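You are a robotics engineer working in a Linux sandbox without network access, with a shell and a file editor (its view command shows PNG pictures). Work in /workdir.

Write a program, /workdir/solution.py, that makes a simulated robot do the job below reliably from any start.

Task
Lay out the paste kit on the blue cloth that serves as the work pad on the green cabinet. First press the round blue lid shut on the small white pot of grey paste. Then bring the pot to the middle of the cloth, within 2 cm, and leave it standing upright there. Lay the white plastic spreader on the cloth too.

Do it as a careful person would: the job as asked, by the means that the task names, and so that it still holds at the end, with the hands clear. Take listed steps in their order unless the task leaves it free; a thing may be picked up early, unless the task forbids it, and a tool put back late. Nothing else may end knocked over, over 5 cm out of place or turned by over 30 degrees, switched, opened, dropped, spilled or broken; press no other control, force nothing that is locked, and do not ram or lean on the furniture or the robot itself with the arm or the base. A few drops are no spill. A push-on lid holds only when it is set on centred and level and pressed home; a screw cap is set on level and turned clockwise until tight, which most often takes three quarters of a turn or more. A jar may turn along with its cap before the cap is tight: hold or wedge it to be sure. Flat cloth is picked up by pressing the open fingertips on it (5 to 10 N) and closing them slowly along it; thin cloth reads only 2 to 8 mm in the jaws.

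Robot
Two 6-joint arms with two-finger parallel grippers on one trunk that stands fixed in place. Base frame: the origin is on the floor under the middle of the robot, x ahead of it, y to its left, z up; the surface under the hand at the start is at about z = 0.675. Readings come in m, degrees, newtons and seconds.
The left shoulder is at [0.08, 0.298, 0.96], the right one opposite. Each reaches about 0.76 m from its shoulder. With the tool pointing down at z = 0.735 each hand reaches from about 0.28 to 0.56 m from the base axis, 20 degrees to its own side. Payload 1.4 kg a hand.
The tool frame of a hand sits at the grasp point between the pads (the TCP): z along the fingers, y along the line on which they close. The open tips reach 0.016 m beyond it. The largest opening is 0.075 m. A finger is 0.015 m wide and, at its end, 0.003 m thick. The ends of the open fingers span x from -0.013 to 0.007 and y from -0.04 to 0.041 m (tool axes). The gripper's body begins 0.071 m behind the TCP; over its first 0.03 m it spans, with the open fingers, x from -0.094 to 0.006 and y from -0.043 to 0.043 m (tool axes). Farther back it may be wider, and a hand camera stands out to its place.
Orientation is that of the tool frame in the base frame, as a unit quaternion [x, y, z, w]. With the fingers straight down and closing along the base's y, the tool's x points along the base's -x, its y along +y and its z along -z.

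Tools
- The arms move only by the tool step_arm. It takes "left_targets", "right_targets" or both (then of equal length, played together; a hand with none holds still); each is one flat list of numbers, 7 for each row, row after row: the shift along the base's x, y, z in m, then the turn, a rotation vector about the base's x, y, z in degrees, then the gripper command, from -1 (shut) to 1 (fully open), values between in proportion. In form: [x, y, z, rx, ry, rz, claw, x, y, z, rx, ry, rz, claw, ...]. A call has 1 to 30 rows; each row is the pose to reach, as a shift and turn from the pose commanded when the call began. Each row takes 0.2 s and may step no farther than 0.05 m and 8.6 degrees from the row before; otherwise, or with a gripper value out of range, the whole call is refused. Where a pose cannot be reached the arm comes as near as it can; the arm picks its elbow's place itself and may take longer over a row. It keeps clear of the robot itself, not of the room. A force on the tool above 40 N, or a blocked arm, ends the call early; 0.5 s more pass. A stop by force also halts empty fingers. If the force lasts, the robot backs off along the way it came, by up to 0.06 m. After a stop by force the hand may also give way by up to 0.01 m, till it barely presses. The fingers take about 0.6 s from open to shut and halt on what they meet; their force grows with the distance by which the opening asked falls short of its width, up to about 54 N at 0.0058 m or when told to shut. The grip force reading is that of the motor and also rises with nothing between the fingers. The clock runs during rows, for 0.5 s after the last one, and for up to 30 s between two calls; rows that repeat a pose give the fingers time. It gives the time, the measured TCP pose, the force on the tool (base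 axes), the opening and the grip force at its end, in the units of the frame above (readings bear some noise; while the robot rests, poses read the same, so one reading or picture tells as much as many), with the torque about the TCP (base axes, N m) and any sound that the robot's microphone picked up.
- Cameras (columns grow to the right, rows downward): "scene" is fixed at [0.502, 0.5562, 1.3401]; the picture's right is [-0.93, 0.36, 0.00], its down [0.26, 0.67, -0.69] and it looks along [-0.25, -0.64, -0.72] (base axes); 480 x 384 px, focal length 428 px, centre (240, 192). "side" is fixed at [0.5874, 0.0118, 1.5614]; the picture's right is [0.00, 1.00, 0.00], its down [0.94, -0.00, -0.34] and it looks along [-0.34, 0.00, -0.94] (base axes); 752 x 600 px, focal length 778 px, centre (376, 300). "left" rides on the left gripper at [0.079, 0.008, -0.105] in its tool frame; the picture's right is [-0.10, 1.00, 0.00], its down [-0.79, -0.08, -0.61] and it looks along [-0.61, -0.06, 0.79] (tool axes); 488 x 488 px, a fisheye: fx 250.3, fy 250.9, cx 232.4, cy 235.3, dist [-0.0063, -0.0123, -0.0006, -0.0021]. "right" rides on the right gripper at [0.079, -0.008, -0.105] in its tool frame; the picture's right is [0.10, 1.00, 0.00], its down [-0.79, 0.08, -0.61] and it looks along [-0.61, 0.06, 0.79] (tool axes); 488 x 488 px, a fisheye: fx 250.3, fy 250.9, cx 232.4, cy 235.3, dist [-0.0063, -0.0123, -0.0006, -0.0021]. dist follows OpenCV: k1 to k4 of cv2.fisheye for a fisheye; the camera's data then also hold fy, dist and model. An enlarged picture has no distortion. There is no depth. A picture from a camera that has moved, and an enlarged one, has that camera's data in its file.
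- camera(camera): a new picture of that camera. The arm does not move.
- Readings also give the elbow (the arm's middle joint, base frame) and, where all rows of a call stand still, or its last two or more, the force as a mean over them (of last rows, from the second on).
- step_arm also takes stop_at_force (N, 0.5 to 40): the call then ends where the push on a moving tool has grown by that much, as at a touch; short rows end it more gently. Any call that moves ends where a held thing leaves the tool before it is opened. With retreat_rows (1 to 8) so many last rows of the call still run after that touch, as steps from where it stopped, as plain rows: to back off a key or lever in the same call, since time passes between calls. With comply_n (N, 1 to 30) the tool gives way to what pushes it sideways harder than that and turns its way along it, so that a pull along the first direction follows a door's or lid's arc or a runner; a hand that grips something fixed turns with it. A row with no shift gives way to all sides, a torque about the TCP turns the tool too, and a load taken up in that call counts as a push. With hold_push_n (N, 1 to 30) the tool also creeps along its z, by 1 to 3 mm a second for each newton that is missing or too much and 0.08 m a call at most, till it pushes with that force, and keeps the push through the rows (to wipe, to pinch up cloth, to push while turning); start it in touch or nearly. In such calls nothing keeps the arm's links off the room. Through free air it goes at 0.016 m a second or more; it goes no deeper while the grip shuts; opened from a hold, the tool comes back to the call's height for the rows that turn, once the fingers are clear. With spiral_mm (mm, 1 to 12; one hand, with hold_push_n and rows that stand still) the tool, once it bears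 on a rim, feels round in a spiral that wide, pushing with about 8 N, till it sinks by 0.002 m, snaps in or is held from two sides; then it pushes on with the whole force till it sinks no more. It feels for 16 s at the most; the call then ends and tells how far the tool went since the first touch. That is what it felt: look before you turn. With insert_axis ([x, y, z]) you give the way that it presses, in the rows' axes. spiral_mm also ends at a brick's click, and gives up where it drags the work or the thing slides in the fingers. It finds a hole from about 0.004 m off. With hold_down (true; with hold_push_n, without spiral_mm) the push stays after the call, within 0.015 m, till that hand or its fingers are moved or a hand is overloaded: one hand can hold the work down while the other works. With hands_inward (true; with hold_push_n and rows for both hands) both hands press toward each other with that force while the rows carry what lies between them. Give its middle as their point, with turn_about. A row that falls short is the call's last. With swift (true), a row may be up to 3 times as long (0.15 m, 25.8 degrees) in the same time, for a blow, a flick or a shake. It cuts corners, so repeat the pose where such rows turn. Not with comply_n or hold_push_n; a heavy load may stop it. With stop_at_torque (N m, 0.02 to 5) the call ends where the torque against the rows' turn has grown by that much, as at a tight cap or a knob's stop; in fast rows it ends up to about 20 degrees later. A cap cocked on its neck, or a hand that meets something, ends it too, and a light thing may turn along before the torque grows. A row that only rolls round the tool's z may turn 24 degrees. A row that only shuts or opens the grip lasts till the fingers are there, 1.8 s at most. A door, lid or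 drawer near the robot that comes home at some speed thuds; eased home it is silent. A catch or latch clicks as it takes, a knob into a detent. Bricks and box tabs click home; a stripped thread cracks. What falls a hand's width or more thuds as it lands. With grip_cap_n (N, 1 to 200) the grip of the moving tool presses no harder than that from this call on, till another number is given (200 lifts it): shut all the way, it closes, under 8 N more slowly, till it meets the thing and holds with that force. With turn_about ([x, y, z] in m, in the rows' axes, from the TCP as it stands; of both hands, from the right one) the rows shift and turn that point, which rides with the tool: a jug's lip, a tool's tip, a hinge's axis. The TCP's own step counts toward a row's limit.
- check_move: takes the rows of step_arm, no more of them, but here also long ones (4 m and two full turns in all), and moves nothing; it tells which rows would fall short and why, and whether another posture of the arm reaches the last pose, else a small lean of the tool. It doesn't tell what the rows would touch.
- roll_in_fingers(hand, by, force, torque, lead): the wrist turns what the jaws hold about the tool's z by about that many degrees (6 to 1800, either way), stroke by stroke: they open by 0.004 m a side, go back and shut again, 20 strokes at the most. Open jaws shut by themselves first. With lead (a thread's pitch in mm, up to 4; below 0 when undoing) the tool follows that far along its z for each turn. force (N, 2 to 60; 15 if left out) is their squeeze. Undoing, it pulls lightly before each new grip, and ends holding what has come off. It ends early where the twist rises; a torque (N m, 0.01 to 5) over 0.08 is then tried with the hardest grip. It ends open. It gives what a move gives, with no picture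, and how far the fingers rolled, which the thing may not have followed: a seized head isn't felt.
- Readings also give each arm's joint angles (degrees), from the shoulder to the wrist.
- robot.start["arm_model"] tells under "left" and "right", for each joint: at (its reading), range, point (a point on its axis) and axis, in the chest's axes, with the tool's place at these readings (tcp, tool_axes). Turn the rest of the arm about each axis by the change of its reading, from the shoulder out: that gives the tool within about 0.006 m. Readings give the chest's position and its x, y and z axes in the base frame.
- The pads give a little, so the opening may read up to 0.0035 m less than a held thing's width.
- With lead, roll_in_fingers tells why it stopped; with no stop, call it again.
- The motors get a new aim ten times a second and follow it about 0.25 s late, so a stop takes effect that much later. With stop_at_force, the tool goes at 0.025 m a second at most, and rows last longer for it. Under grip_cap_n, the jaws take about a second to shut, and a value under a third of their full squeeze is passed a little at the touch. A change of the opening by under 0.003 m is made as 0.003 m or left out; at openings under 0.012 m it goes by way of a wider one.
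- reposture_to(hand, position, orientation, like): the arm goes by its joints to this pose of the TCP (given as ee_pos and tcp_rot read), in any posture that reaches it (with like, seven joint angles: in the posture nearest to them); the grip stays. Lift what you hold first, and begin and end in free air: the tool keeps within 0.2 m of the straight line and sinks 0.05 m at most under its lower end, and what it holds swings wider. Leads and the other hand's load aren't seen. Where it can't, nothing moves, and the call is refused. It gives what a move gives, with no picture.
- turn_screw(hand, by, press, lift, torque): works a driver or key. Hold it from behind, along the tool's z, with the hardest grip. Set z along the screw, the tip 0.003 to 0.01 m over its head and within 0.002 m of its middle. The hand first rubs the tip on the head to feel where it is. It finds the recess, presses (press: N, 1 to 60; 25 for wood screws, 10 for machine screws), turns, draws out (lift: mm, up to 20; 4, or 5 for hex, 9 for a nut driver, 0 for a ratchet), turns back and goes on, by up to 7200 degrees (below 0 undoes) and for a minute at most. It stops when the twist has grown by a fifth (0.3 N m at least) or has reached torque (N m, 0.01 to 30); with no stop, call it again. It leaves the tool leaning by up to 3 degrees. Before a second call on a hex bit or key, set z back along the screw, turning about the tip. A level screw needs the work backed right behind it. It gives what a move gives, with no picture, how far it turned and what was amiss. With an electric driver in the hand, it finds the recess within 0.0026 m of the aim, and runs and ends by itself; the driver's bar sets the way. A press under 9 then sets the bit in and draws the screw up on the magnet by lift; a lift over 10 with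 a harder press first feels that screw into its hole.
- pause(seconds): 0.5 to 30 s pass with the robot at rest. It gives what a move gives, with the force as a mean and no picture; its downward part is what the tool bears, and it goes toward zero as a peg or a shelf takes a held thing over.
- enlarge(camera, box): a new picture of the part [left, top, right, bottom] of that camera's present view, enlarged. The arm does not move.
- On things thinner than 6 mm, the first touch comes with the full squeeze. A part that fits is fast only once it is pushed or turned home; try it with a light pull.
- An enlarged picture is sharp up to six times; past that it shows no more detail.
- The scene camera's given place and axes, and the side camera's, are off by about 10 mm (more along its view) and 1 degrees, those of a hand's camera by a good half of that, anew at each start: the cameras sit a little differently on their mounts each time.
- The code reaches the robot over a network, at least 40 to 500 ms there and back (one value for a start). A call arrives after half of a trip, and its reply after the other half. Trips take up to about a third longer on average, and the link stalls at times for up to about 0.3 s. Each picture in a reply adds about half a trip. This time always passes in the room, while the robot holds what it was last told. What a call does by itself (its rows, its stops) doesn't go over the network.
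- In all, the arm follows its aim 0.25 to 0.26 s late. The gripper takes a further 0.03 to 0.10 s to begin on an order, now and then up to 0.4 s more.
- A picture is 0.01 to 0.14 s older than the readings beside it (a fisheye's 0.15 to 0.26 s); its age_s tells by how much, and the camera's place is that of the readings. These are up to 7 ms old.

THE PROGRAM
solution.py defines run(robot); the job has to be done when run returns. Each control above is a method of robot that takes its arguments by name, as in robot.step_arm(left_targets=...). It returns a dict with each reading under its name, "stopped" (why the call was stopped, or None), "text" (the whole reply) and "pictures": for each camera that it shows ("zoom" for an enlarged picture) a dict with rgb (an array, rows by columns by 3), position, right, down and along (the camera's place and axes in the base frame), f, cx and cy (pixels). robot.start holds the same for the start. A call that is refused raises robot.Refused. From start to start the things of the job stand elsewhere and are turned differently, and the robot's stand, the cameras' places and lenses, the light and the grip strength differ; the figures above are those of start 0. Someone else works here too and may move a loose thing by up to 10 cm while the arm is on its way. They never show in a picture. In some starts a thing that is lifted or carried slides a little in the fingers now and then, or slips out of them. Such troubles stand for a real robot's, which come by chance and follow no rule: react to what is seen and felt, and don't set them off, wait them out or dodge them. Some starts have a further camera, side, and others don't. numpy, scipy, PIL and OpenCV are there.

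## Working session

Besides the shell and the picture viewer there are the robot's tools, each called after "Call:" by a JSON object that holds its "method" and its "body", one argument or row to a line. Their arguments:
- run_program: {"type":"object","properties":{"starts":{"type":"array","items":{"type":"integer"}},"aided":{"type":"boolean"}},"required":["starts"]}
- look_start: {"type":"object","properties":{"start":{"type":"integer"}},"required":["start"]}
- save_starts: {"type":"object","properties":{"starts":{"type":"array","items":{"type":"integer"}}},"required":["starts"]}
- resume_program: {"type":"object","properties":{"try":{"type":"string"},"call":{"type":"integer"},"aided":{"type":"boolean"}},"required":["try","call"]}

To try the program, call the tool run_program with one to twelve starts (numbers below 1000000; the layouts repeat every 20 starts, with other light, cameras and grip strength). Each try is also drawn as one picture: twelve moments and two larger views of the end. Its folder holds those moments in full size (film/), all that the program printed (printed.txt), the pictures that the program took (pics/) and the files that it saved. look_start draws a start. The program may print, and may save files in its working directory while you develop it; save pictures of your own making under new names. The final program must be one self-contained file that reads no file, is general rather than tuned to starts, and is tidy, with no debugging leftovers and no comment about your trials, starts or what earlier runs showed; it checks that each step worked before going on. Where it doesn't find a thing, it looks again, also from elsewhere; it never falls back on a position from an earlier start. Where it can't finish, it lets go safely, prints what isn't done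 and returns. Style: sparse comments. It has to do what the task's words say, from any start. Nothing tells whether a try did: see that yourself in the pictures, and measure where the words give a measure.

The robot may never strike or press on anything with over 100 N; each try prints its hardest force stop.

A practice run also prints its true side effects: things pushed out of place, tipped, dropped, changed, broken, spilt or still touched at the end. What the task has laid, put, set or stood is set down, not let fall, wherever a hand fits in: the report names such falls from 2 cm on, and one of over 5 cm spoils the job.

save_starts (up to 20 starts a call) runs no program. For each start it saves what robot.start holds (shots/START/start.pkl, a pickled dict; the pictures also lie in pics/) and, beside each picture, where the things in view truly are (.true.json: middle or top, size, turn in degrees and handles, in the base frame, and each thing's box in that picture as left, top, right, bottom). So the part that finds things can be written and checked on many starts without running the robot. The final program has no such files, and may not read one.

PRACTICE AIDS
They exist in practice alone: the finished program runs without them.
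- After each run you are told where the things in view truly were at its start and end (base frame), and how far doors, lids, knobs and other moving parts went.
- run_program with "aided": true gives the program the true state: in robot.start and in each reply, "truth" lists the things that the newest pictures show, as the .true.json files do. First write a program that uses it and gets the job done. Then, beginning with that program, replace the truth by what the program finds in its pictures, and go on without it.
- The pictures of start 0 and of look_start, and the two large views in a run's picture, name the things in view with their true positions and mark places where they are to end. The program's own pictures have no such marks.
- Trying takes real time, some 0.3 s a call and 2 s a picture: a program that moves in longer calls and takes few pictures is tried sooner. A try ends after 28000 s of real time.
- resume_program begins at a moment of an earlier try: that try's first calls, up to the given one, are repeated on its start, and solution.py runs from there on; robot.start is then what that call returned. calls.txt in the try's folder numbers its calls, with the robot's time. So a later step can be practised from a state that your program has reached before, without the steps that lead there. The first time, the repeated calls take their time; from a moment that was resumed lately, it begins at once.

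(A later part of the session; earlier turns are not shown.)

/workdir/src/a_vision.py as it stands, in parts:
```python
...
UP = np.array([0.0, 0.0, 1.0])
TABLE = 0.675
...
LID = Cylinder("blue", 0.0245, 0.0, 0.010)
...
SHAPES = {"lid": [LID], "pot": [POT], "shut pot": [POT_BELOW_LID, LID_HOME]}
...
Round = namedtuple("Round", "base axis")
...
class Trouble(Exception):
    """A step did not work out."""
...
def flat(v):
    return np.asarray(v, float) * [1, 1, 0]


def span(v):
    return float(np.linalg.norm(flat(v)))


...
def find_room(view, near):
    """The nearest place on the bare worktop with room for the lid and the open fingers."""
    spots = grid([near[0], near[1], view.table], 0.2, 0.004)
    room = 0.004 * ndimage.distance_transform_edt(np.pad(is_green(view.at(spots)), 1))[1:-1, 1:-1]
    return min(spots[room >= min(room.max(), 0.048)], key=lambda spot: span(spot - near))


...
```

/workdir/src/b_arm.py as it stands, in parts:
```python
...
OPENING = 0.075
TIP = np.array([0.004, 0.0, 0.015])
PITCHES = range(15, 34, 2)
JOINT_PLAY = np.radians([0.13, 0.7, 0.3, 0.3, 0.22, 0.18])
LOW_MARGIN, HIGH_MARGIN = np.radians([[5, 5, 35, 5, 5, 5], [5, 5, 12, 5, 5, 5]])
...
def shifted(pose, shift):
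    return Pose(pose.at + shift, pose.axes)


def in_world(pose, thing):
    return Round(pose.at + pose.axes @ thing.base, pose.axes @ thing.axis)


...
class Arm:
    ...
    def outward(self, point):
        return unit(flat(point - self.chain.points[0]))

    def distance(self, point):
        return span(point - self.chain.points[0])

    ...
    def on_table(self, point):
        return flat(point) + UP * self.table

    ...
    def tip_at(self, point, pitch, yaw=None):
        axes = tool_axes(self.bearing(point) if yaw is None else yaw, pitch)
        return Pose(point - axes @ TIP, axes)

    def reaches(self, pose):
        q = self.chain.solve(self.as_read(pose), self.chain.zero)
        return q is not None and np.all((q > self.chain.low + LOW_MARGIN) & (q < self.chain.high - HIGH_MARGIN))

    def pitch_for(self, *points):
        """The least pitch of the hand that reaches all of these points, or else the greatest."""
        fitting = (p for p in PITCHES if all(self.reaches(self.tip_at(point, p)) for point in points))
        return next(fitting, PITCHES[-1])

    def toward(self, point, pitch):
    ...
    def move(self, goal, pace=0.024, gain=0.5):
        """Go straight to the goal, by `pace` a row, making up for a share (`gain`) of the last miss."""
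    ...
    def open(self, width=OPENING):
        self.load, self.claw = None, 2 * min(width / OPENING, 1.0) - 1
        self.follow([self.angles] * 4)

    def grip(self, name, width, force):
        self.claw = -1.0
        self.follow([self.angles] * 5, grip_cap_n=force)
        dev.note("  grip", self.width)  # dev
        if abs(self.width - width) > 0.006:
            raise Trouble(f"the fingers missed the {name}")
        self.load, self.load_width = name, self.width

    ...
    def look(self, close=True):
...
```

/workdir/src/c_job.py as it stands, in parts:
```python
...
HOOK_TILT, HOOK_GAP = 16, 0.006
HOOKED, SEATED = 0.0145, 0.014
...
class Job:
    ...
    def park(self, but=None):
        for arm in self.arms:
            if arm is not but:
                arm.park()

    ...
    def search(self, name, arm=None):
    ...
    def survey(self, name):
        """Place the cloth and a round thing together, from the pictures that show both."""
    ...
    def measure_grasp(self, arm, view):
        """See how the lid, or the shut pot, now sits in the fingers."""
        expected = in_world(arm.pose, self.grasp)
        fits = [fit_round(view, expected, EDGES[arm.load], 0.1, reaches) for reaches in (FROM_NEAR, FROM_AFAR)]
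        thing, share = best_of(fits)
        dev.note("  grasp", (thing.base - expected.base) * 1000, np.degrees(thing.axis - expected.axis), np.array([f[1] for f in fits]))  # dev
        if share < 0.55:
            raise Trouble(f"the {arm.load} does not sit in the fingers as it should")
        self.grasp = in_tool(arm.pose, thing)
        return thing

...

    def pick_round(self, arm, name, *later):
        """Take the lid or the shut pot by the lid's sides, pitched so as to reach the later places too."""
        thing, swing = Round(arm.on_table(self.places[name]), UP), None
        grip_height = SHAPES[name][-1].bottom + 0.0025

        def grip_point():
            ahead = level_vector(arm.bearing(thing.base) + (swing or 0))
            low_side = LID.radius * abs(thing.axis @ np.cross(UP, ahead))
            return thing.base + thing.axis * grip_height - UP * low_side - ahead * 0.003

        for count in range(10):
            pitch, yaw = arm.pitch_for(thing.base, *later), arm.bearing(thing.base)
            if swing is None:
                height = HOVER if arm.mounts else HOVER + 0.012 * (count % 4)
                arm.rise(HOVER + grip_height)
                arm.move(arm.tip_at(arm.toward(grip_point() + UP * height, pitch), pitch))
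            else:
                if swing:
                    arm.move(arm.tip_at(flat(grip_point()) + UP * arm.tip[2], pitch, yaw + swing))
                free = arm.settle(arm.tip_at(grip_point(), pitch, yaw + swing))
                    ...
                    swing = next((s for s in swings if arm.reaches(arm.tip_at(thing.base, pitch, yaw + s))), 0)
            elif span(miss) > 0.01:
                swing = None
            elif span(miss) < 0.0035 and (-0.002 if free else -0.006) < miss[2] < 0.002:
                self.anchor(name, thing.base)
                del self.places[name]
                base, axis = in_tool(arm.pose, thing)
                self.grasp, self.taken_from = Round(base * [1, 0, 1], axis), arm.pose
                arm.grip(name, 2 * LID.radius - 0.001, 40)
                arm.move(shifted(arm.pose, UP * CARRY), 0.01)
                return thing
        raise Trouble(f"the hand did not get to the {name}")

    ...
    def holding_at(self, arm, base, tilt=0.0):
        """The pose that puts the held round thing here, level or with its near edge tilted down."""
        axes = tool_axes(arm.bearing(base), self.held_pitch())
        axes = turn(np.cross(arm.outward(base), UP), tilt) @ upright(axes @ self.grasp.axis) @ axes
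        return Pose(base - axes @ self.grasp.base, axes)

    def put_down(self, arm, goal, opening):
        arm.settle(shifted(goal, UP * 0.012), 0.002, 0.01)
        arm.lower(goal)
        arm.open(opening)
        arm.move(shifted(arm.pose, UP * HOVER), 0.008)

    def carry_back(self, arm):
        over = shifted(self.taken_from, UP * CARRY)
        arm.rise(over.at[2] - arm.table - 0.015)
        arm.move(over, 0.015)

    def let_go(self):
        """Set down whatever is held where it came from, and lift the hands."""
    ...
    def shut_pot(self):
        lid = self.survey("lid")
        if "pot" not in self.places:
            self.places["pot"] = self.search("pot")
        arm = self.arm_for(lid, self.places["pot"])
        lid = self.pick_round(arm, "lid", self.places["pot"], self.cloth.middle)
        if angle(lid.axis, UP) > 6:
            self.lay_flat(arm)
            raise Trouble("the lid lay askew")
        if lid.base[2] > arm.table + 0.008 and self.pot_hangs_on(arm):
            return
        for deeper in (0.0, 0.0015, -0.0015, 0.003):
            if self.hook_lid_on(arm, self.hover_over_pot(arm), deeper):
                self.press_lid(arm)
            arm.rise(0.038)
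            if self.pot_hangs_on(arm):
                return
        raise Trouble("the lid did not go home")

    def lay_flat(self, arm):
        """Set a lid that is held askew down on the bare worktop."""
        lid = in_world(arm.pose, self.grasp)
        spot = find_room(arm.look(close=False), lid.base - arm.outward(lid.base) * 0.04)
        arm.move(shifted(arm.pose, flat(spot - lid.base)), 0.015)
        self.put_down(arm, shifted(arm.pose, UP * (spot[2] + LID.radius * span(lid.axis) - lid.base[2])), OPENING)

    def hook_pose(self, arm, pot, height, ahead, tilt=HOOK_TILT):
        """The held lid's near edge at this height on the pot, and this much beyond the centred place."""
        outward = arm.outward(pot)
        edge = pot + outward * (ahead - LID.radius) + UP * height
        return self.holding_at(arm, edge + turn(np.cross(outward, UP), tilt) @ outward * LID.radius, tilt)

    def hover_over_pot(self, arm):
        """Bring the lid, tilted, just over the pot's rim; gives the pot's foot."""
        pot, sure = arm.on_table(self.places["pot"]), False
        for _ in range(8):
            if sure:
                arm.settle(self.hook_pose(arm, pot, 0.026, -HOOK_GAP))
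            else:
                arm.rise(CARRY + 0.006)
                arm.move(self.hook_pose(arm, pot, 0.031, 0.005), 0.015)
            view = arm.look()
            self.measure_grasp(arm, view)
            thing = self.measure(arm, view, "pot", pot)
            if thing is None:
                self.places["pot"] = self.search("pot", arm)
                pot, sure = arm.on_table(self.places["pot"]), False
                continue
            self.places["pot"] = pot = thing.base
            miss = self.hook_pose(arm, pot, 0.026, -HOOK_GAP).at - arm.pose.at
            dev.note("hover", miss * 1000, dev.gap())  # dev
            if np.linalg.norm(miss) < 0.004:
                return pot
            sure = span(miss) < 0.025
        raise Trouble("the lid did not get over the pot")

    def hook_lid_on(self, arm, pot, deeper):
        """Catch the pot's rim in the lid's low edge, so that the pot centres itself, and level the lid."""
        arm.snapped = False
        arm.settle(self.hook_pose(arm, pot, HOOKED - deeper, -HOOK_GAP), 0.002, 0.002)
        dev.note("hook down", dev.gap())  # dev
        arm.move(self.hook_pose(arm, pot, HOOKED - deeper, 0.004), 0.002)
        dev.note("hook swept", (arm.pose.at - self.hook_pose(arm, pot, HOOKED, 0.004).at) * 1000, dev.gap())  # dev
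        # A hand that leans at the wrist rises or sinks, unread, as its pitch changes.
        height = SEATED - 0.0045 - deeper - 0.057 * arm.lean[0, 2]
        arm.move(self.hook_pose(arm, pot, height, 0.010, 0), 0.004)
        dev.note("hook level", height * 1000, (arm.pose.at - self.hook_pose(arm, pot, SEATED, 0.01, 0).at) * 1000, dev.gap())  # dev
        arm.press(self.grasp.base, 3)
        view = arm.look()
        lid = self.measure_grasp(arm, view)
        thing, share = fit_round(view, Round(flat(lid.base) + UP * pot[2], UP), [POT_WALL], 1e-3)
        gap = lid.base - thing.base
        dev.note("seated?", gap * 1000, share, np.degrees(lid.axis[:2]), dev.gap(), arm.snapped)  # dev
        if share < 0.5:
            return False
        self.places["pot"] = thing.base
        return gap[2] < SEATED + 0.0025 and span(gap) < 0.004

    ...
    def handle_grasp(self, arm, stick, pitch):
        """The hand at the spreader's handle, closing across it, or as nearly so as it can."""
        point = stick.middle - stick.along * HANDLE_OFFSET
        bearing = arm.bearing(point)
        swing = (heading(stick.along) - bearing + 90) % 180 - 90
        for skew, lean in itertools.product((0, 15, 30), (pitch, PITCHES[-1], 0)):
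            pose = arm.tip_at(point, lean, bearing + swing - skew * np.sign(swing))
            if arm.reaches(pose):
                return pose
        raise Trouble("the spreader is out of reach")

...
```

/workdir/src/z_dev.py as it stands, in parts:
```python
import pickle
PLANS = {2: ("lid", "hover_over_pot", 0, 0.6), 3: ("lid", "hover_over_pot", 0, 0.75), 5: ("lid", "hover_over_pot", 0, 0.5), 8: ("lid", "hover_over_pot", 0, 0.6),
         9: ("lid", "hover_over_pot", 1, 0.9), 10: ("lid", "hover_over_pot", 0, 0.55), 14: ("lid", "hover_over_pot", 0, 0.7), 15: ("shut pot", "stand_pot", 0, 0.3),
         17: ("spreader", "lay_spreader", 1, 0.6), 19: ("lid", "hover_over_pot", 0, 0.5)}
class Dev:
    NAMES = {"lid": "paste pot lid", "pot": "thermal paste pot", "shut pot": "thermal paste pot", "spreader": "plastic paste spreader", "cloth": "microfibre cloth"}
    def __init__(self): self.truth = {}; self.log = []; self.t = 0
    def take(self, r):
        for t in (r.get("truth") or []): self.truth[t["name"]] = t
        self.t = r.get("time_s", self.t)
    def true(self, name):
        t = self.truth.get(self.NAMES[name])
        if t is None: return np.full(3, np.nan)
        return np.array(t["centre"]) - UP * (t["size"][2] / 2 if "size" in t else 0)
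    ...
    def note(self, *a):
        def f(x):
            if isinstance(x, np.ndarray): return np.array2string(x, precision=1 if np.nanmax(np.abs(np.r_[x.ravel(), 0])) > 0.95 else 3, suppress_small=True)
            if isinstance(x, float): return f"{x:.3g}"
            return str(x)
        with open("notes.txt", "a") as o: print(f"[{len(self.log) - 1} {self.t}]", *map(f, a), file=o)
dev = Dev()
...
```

```bash
cd /workdir && python3 - <<'EOF'
def sub(f,a,b):
    s=open(f).read(); assert s.count(a)==1,(a,s.count(a)); open(f,'w').write(s.replace(a,b))
A,B,C,Z='src/a_vision.py','src/b_arm.py','src/c_job.py','src/z_dev.py'
sub(B,"PITCHES = range(15, 34, 2)\n","LEAST_PITCH, MOST_PITCH = 15, 33\n")
sub(B,'''    def pitch_for(self, *points):
        """The least pitch of the hand that reaches all of these points, or else the greatest."""
        fitting = (p for p in PITCHES if all(self.reaches(self.tip_at(point, p)) for point in points))
        return next(fitting, PITCHES[-1])
''','''    def pitch_for(self, *points, most=MOST_PITCH):
        """The least pitch of the hand that reaches all of these points, or else the most."""
        pitches = range(LEAST_PITCH, most, 2)
        return next((p for p in pitches if all(self.reaches(self.tip_at(point, p)) for point in points)), most)
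''')
s=open(C).read().replace("PITCHES[-1]","MOST_PITCH");open(C,'w').write(s)
sub(C,'''    def pick_round(self, arm, name, *later):
        """Take the lid or the shut pot by the lid's sides, pitched so as to reach the later places too."""
        thing, swing = Round(arm.on_table(self.places[name]), UP), None
        grip_height = SHAPES[name][-1].bottom + 0.0025
''','''    def pick_round(self, arm, name, *later, most_pitch=MOST_PITCH, force=40):
        """Take a round thing by its sides, pitched so as to reach the later places too; gives how it stood."""
        thing, swing, shape = Round(arm.on_table(self.places[name]), UP), None, SHAPES[name][-1]
        grip_height = shape.top - 0.0075
''')
sub(C,"low_side = LID.radius * abs(","low_side = shape.radius * abs(")
sub(C,"arm.pitch_for(thing.base, *later), arm","arm.pitch_for(thing.base, *later, most=most_pitch), arm")
sub(C,"arm.grip(name, 2 * LID.radius - 0.001, 40)","arm.grip(name, 2 * shape.radius - 0.001, force)")
s=open(C).read()
a=s.index("    def lay_flat"); b=s.index("    def hook_pose")
s=s[:a]+s[b:]
s=s.replace('''    def carry_back(self, arm):''','''    def set_aside(self, arm, nearer):
        """Set the held round thing down on the bare worktop, about this much nearer to the robot."""
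        base, axis = in_world(arm.pose, self.grasp)
        shift = find_room(arm.look(close=False), base - arm.outward(base) * nearer) - base
        goal = shifted(arm.pose, shift + UP * LID.radius * span(axis))
        arm.move(shifted(arm.pose, flat(shift)), 0.015)
        self.put_down(arm, goal, OPENING)

    def carry_back(self, arm):''')
open(C,'w').write(s)
sub(C,"            self.lay_flat(arm)\n","            self.set_aside(arm, 0.04)\n")
sub(C,'''            self.places["pot"] = pot = thing.base
''','''            self.places["pot"] = pot = thing.base
            if not arm.reaches(self.hook_pose(arm, pot, SEATED, 0.005, 0)):
                self.let_go()
                self.pick_round(arm, "pot", most_pitch=MOST_PITCH + HOOK_TILT - 2, force=20)
                self.set_aside(arm, 0.09)
                raise Trouble("the pot had to be brought within reach")
''')
sub(C,"        if share < 0.55:\n            raise Trouble(f\"the {arm.load} does","        if share < 0.5:\n            raise Trouble(f\"the {arm.load} does")
s=open(Z).read()
a=s.index("PLANS = {"); b=s.index("class Dev")
s=s[:a]+"PLANS = {}\nFAR = {4: (0.66, 0.02), 6: (0.70, 0.10), 13: (0.725, 0.30), 10: (0.68, 0.09)}\n"+s[b:]
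s+='''
first_shut = Job.shut_pot
def shut_pot(self):
    import os
    far = FAR.pop(int(os.getcwd().split('start')[-1]), None)
    if far:
        self.survey("lid"); self.places["pot"] = self.search("pot"); arm = self.arms[0]
        goal = np.array([*far, TABLE])
        self.pick_round(arm, "pot", goal, most_pitch=47, force=20)
        self.put_down(arm, self.holding_at(arm, arm.on_table(goal)), OPENING)
        dev.note("MOVED FAR", dev.true("pot"), arm.distance(dev.true("pot")))
        self.park()
        arm.levelled = False
    first_shut(self)
Job.shut_pot = shut_pot
'''
open(Z,'w').write(s)
EOF
python3 build.py dev
```

```text
1202 lines
```

Call:
{"method": "run_program", "body": {
  "starts": [4,6,10],
  "aided": true
}}

```text
start 4: the program ran to its end; ended at 565 s after 471 calls; force stops 0; side effects: none; picture: runs/017_start4/film.png
truly, at the start (base frame, m): thermal paste pot middle [0.611, 0.115, 0.685], turned 58.0 degrees; microfibre cloth middle [0.551, -0.161, 0.678], its own corners [[0.386, 0.008, 0.678], [0.383, -0.315, 0.679], [0.706, -0.323, 0.678], [0.708, 0.0, 0.68]], 100% lying open; plastic paste spreader middle [0.402, 0.115, 0.678], turned -101.0 degrees; paste pot lid middle [0.54, 0.07, 0.68], turned -90.0 degrees; copper heat sink middle [0.735, 0.141, 0.68], turned -90.0 degrees
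truly, at the end (base frame, m): thermal paste pot middle [0.635, 0.029, 0.685], turned 53.0 degrees; microfibre cloth middle [0.551, -0.161, 0.678], its own corners [[0.386, 0.008, 0.678], [0.383, -0.315, 0.679], [0.706, -0.323, 0.678], [0.707, -0.001, 0.68]], 100% lying open; plastic paste spreader middle [0.402, 0.115, 0.678], turned -101.0 degrees; paste pot lid middle [0.54, 0.07, 0.68], turned -90.0 degrees
truly, parts that move: charge button slides from 0 (shut) to 2 (open) mm: -0 at the start, -0 to -0 on the way, -0 at the end; third left small parts cabinet drawer slides from 0 (shut) to 125 (open) mm: 0 at the start, 0 to 0 on the way, 0 at the end; bottom left small parts cabinet drawer slides from 0 (shut) to 125 (open) mm: 0 at the start, 0 to 0 on the way, 0 at the end; second left small parts cabinet drawer slides from 0 (shut) to 125 (open) mm: 0 at the start, 0 to 0 on the way, 0 at the end; top left small parts cabinet drawer slides from 0 (shut) to 125 (open) mm: 0 at the start, 0 to 0 on the way, 0 at the end; bottom second small parts cabinet drawer slides from 0 (shut) to 125 (open) mm: 0 at the start, 0 to 0 on the way, 0 at the end
Trouble: the hand did not get to the lid
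Trouble: the hand did not get to the lid
Trouble: the hand did not get to the lid
Trouble: the hand did not get to the lid
Trouble: the hand did not get to the lid
Trouble: the hand did not get to the lid
Trouble: the hand did not get to the lid
Not done: press the lid shut; stand the pot on the middle of the cloth; lay the spreader on the cloth; check the pot's place

start 6: the program ran to its end; ended at 579 s after 317 calls; force stops 0; side effects: none; picture: runs/017_start6/film.png
truly, at the start (base frame, m): thermal paste pot middle [0.62, 0.179, 0.685], turned -65.0 degrees; microfibre cloth middle [0.551, -0.111, 0.678], its own corners [[0.386, 0.058, 0.678], [0.383, -0.265, 0.679], [0.706, -0.273, 0.678], [0.708, 0.05, 0.68]], 100% lying open; plastic paste spreader middle [0.418, 0.17, 0.678], turned -101.0 degrees; paste pot lid middle [0.54, 0.12, 0.68], turned -90.0 degrees
truly, at the end (base frame, m): thermal paste pot middle [0.62, 0.24, 0.685], turned -71.0 degrees; microfibre cloth middle [0.551, -0.111, 0.678], its own corners [[0.386, 0.058, 0.678], [0.383, -0.265, 0.679], [0.706, -0.273, 0.678], [0.708, 0.05, 0.68]], 100% lying open; plastic paste spreader middle [0.418, 0.17, 0.678], turned -101.0 degrees; paste pot lid middle [0.54, 0.12, 0.68], turned -90.0 degrees
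truly, parts that move: charge button slides from 0 (shut) to 2 (open) mm: -0 at the start, -0 to -0 on the way, -0 at the end; bottom left small parts cabinet drawer slides from 0 (shut) to 125 (open) mm: 0 at the start, 0 to 0 on the way, 0 at the end; third left small parts cabinet drawer slides from 0 (shut) to 125 (open) mm: 0 at the start, 0 to 0 on the way, 0 at the end; second left small parts cabinet drawer slides from 0 (shut) to 125 (open) mm: 0 at the start, 0 to 0 on the way, 0 at the end; top left small parts cabinet drawer slides from 0 (shut) to 125 (open) mm: 0 at the start, 0 to 0 on the way, 0 at the end; bottom second small parts cabinet drawer slides from 0 (shut) to 125 (open) mm: 0 at the start, 0 to 0 on the way, 0 at the end; third second small parts cabinet drawer slides from 0 (shut) to 125 (open) mm: 0 at the start, 0 to 0 on the way, 0 at the end
Trouble: the hand did not get to the pot
Trouble: the hand did not get to the lid
Trouble: the hand did not get to the lid
Trouble: the hand did not get to the lid
Trouble: the hand did not get to the lid
Trouble: the hand did not get to the lid
Trouble: the hand did not get to the lid
Not done: press the lid shut; stand the pot on the middle of the cloth; lay the spreader on the cloth; check the pot's place

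start 10: the program ran to its end; ended at 131 s after 99 calls; force stops 0; side effects: none; picture: runs/017_start10/film.png
truly, at the start (base frame, m): thermal paste pot middle [0.576, 0.174, 0.685], turned 85.0 degrees; microfibre cloth middle [0.501, -0.111, 0.678], its own corners [[0.336, 0.058, 0.678], [0.333, -0.265, 0.679], [0.656, -0.273, 0.678], [0.658, 0.05, 0.68]], 100% lying open; plastic paste spreader middle [0.378, 0.108, 0.678], turned -179.0 degrees; paste pot lid middle [0.49, 0.12, 0.68], turned -90.0 degrees
truly, at the end (base frame, m): thermal paste pot middle [0.497, -0.109, 0.69], turned 56.0 degrees; microfibre cloth middle [0.501, -0.111, 0.678], its own corners [[0.337, 0.059, 0.678], [0.333, -0.265, 0.679], [0.656, -0.273, 0.678], [0.657, 0.05, 0.68]], 100% lying open; plastic paste spreader middle [0.533, -0.038, 0.683], turned 144.0 degrees; paste pot lid middle [0.497, -0.109, 0.698], turned -110.0 degrees; top right small parts cabinet drawer middle [0.765, -0.336, 0.923], slid to 0.0 (shut 0.0, open 0.125); second right small parts cabinet drawer middle [0.765, -0.336, 0.85], slid to 0.0 (shut 0.0, open 0.125); top third small parts cabinet drawer middle [0.765, -0.239, 0.923], slid to 0.0 (shut 0.0, open 0.125)
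truly, parts that move: top right small parts cabinet drawer slides from 0 (shut) to 125 (open) mm: 0 at the start, 0 to 0 on the way, 0 at the end; second right small parts cabinet drawer slides from 0 (shut) to 125 (open) mm: 0 at the start, 0 to 0 on the way, 0 at the end; charge button slides from 0 (shut) to 2 (open) mm: -0 at the start, -0 to -0 on the way, -0 at the end; third left small parts cabinet drawer slides from 0 (shut) to 125 (open) mm: 0 at the start, 0 to 0 on the way, 0 at the end; bottom left small parts cabinet drawer slides from 0 (shut) to 125 (open) mm: 0 at the start, 0 to 0 on the way, 0 at the end; second left small parts cabinet drawer slides from 0 (shut) to 125 (open) mm: 0 at the start, 0 to 0 on the way, 0 at the end; top left small parts cabinet drawer slides from 0 (shut) to 125 (open) mm: 0 at the start, 0 to 0 on the way, 0 at the end; top third small parts cabinet drawer slides from 0 (shut) to 125 (open) mm: 0 at the start, 0 to 0 on the way, 0 at the end
Trouble: the hand did not get to the pot
Done.
```

```bash
cd /workdir; for s in 4 6 10; do echo == $s; grep -v "settle\|lower\|survey" runs/017_start$s/notes.txt | head -34 | cut -c1-165; done
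```

```text
== 4
[0 0.0] cameras ['scene', 'right', 'left', 'side']
[0 0.0] cwd /workdir/runs/017_start4
[0 0.0] PLAN []
[5 5.0] search pot [0.616 0.114 0.675] [0.611 0.115 0.675]
[7 10.4]   tips not seen
[7 10.4]   measure pot [6.  0.3 1.2] [0.015 0.042] [1. 1.] from near [-1.5 -1.8 -1.2]
[7 10.4] pick pot 45 None [  1.    0.6 -48.7] true [ -2.2  -0.7 -62.4]
[9 11.7]   tips not seen
[9 11.7]   measure pot [7.6 2.1 5.4] [0.007 0.037] [1. 1.] from near [-1.6 -1.7 -4.2]
[9 11.7] pick pot 45 None [  3.7  -0.2 -52.6] true [ -1.   -3.2 -70.5]
[11 13.0]   tips [-6.9  2.5 21.2] 5.74
[11 13.0]   measure pot [5.8 2.8 4.2] [0.008 0.005] [0.438 0.438] from near [ 1.8 -0.7  1.1]
[12 13.0] search pot [0.621 0.117 0.676] [0.611 0.115 0.675]
[14 14.7]   tips [-6.2  1.4 24. ] 0.919
[14 14.7]   measure pot [26.7 -2.5 -9.7] [0.009 0.017] [0.667 0.667] from near [-17.1   4.3  10.9]
[14 14.7] pick pot 45 None [ 18.8  -4.1 -93.7] true [ -5.   -2.6 -96.4]
[18 21.1]   measure pot [ 27.7  -0.6 -10.7] [0.014 0.047] [0.938 0.938] from near [-1.  -1.8  1. ]
[18 21.1] pick pot 45 0 [ 0.6  2.7 -2.4] true [-24.2   2.4  -4.1]
[20 22.4]   measure pot [ 27.7  -0.2 -10.7] [0.021 0.065] [1. 1.] from near [-0.036 -0.404  0.006]
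[20 22.4] pick pot 45 0 [ 0.599  0.039 -0.55 ] true [-24.2  -0.7  -2.3]
[20 22.4] anchor pot [23.2  1.3 -0. ] cloth off [27.8 -4.4  1. ]
[21 26.3]   grip 0.0409
[32 41.0]   eased [  1.2  -1.  -11.1]
[34 44.5] MOVED FAR [0.635 0.029 0.675] 0.636
[38 50.5] anchor lid [-1.  -0.5  0. ] cloth off [ 3.6 -6.2  1. ]
[39 50.5] search pot [0.641 0.027 0.675] [0.635 0.029 0.675]
[41 55.6]   tips not seen
[41 55.6]   measure lid [ 23.6  -8.8 -16.6] [0.808 0.916] [1. 1.] from near [-22.6   3.8  17.8]
[41 55.6] pick lid 33 None [ 23.6  -2.7 -68.7] true [  1.5   3.4 -55. ]
[43 57.1]   tips not seen
[43 57.1]   measure lid [ 24.5  -4.  -16.7] [0.296 0.103] [1. 1.] from near [ 0.3 -3.4  0.5]
[43 57.1] pick lid 33 None [  0.4   4.5 -51.7] true [-21.7   7.1 -37.6]
[49 66.0]   unwound [-0.8 -0.8 15.7]
[50 66.0]   measure lid [ 24.7  -3.9 -16.1] [-0.228  0.025] [1. 1.] from near [ 0.117  0.087 -0.629]
== 6
[0 0.0] cameras ['scene', 'right', 'left', 'side']
[0 0.0] cwd /workdir/runs/017_start6
[0 0.0] PLAN []
[5 5.6] search pot [0.623 0.178 0.675] [0.62  0.179 0.675]
[7 13.0]   tips not seen
[7 13.0]   measure pot [11.1 -6.5 12.7] [-0.014  0.01 ] [0.625 0.   ] from near [ -8.1 -55.5 -12.7]
[7 13.0] pick pot 47 None [  9.6  55.5 -36.3] true [  1.4  61.6 -61.5]
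[10 17.3]   tips not seen
[10 17.3]   measure pot [ 9.8 -1.5 14.5] [-0.011 -0.004] [0.854 0.854] from near [ 1.3 -5.  -1.8]
[10 17.3] pick pot 47 None [ -2.7   4.8 -60.3] true [ -9.5   6.  -87.3]
[12 19.6]   tips [-17.7   6.7  27.8] 2.96
[12 19.6]   measure pot [11.1 -0.3 14.4] [-0.011 -0.004] [0.917 0.917] from near [-1.2 -1.2  0.1]
[12 19.6] pick pot 47 None [  0.9   1.8 -73.6] true [  -7.2    1.8 -100.5]
[14 22.0]   tips [-17.9   6.8  26.6] 3.83
[14 22.0]   measure pot [11.2 -0.1 15.8] [-0.007 -0.01 ] [0.708 0.708] from near [-0.1 -0.3 -1.4]
[14 22.0] pick pot 47 None [  3.    0.5 -81.6] true [  -5.2    0.2 -109.9]
[16 24.5]   tips [-17.7   7.4  31. ] 1.45
[16 24.5]   measure pot [44.   3.1  5. ] [-0.012 -0.006] [0.812 0.   ] from near [-32.8  -3.2  10.8]
[16 24.5] pick pot 47 None [ 32.6   3.3 -62.6] true [ -8.4  -0.1 -80.1]
[18 26.9]   tips not seen
[18 26.9]   measure pot [43.   4.5  3.7] [-0.007 -0.01 ] [0.562 0.562] from near [ 1.  -1.4  1.4]
[18 26.9] pick pot 47 None [ -1.    1.2 -53.2] true [-41.   -3.6 -69.4]
[21 32.4]   measure pot [39.1  1.5  2.6] [-0.011 -0.008] [0.292 0.292] from near [3.9 3.  1. ]
[23 35.5] search pot [0.655 0.243 0.688] [0.62  0.24  0.675]
[25 37.9]   tips not seen
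[25 37.9]   measure pot [43.8  1.   4.3] [-0.012 -0.007] [0.708 0.708] from near [-8.8  2.   8.4]
[25 37.9] pick pot 47 None [  9.9  -1.9 -57. ] true [-30.9  -3.2 -73.8]
[30 46.3]   measure pot [39.3  0.7  2.3] [-0.012 -0.009] [0.333 0.333] from near [4.5 0.3 2. ]
[32 49.5] search pot [0.655 0.243 0.688] [0.62  0.24  0.675]
[34 51.8]   tips not seen
[34 51.8]   measure pot [44.   3.   4.4] [-0.011 -0.006] [0.729 0.729] from near [-9.  -0.   8.3]
[34 51.8] pick pot 47 None [ 10.4  -1.1 -56.1] true [-30.6  -4.4 -73. ]
[34 51.8] TROUBLE the hand did not get to the pot
[40 61.9] anchor lid [-0.023  0.041  0.   ] cloth off [ 2.7 -2.4  1. ]
== 10
[0 0.0] cameras ['scene', 'right', 'left', 'side']
[0 0.0] cwd /workdir/runs/017_start10
[0 0.0] PLAN []
[5 4.6] search pot [0.58  0.183 0.675] [0.576 0.174 0.675]
[7 9.4]   tips not seen
[7 9.4]   measure pot [-1.7 -7.5  3.4] [-0.014 -0.001] [1. 0.] from near [ 5.2 16.  -3.4]
[7 9.4] pick pot 43 None [ -4.  -15.  -44.3] true [  0.6  -8.3 -60.2]
[10 11.7]   tips not seen
[10 11.7]   measure pot [-1.3 -7.6  4.3] [-0.011  0.003] [1. 1.] from near [-0.348  0.097 -0.852]
[10 11.7] pick pot 43 None [ -1.    0.4 -63.8] true [  3.3   7.2 -80.6]
[12 13.0]   tips not seen
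[12 13.0]   measure pot [-0.6 -7.   4.3] [-0.008  0.005] [1. 1.] from near [-0.731 -0.596 -0.01 ]
[12 13.0] pick pot 43 None [  2.1  -0.5 -70.5] true [  5.6   5.8 -87.3]
[14 14.3]   tips not seen
[14 14.3]   measure pot [-0.7 -6.   7.6] [ 0.004 -0.003] [0.354 0.312] from near [ 0.2 -1.  -3.3]
[15 14.3] search pot [0.58  0.168 0.678] [0.576 0.174 0.675]
[17 16.2]   tips not seen
[17 16.2]   measure pot [-0.6 -5.2  3.6] [-0.01   0.004] [1. 1.] from near [ 4.1 -1.3 -0.2]
[17 16.2] pick pot 43 None [ -2.6   0.7 -49.9] true [  1.    5.1 -66. ]
[19 17.5]   tips not seen
[19 17.5]   measure pot [-0.8 -5.2  4.3] [-0.012  0.007] [1. 1.] from near [ 0.157  0.044 -0.659]
[19 17.5] pick pot 43 None [  0.7  -0.4 -59.6] true [  4.4   4.1 -76.4]
[21 18.8]   tips not seen
[21 18.8]   measure pot [-0.7 -6.2  4.5] [-0.009  0.004] [1. 1.] from near [-0.1  1.  -0.2]
[21 18.8] pick pot 43 None [  0.2  -0.5 -74.9] true [  3.8   5.  -91.9]
[23 20.2]   tips not seen
[23 20.2]   measure pot [-0.5 -6.8  4.8] [-0.008  0.006] [0.583 0.604] from near [-0.149  0.612 -0.32 ]
[23 20.2] pick pot 43 None [ -0.6  -0.2 -86.2] true [   2.8    5.8 -103.4]
[25 21.7]   tips not seen
[25 21.7]   measure pot [-1.5 -6.8  3.7] [-0.011  0.004] [1. 1.] from near [ 0.9 -0.1  1.1]
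[25 21.7] pick pot 43 None [ -0.8  -0.8 -50.2] true [  3.5   5.2 -66.4]
[27 23.0]   tips not seen
[27 23.0]   measure pot [-1.3 -7.1  4.4] [-0.01   0.005] [1. 1.] from near [-0.2    0.304 -0.713]
[27 23.0] pick pot 43 None [  0.   -1.1 -61.7] true [  4.2   5.3 -78.6]
```

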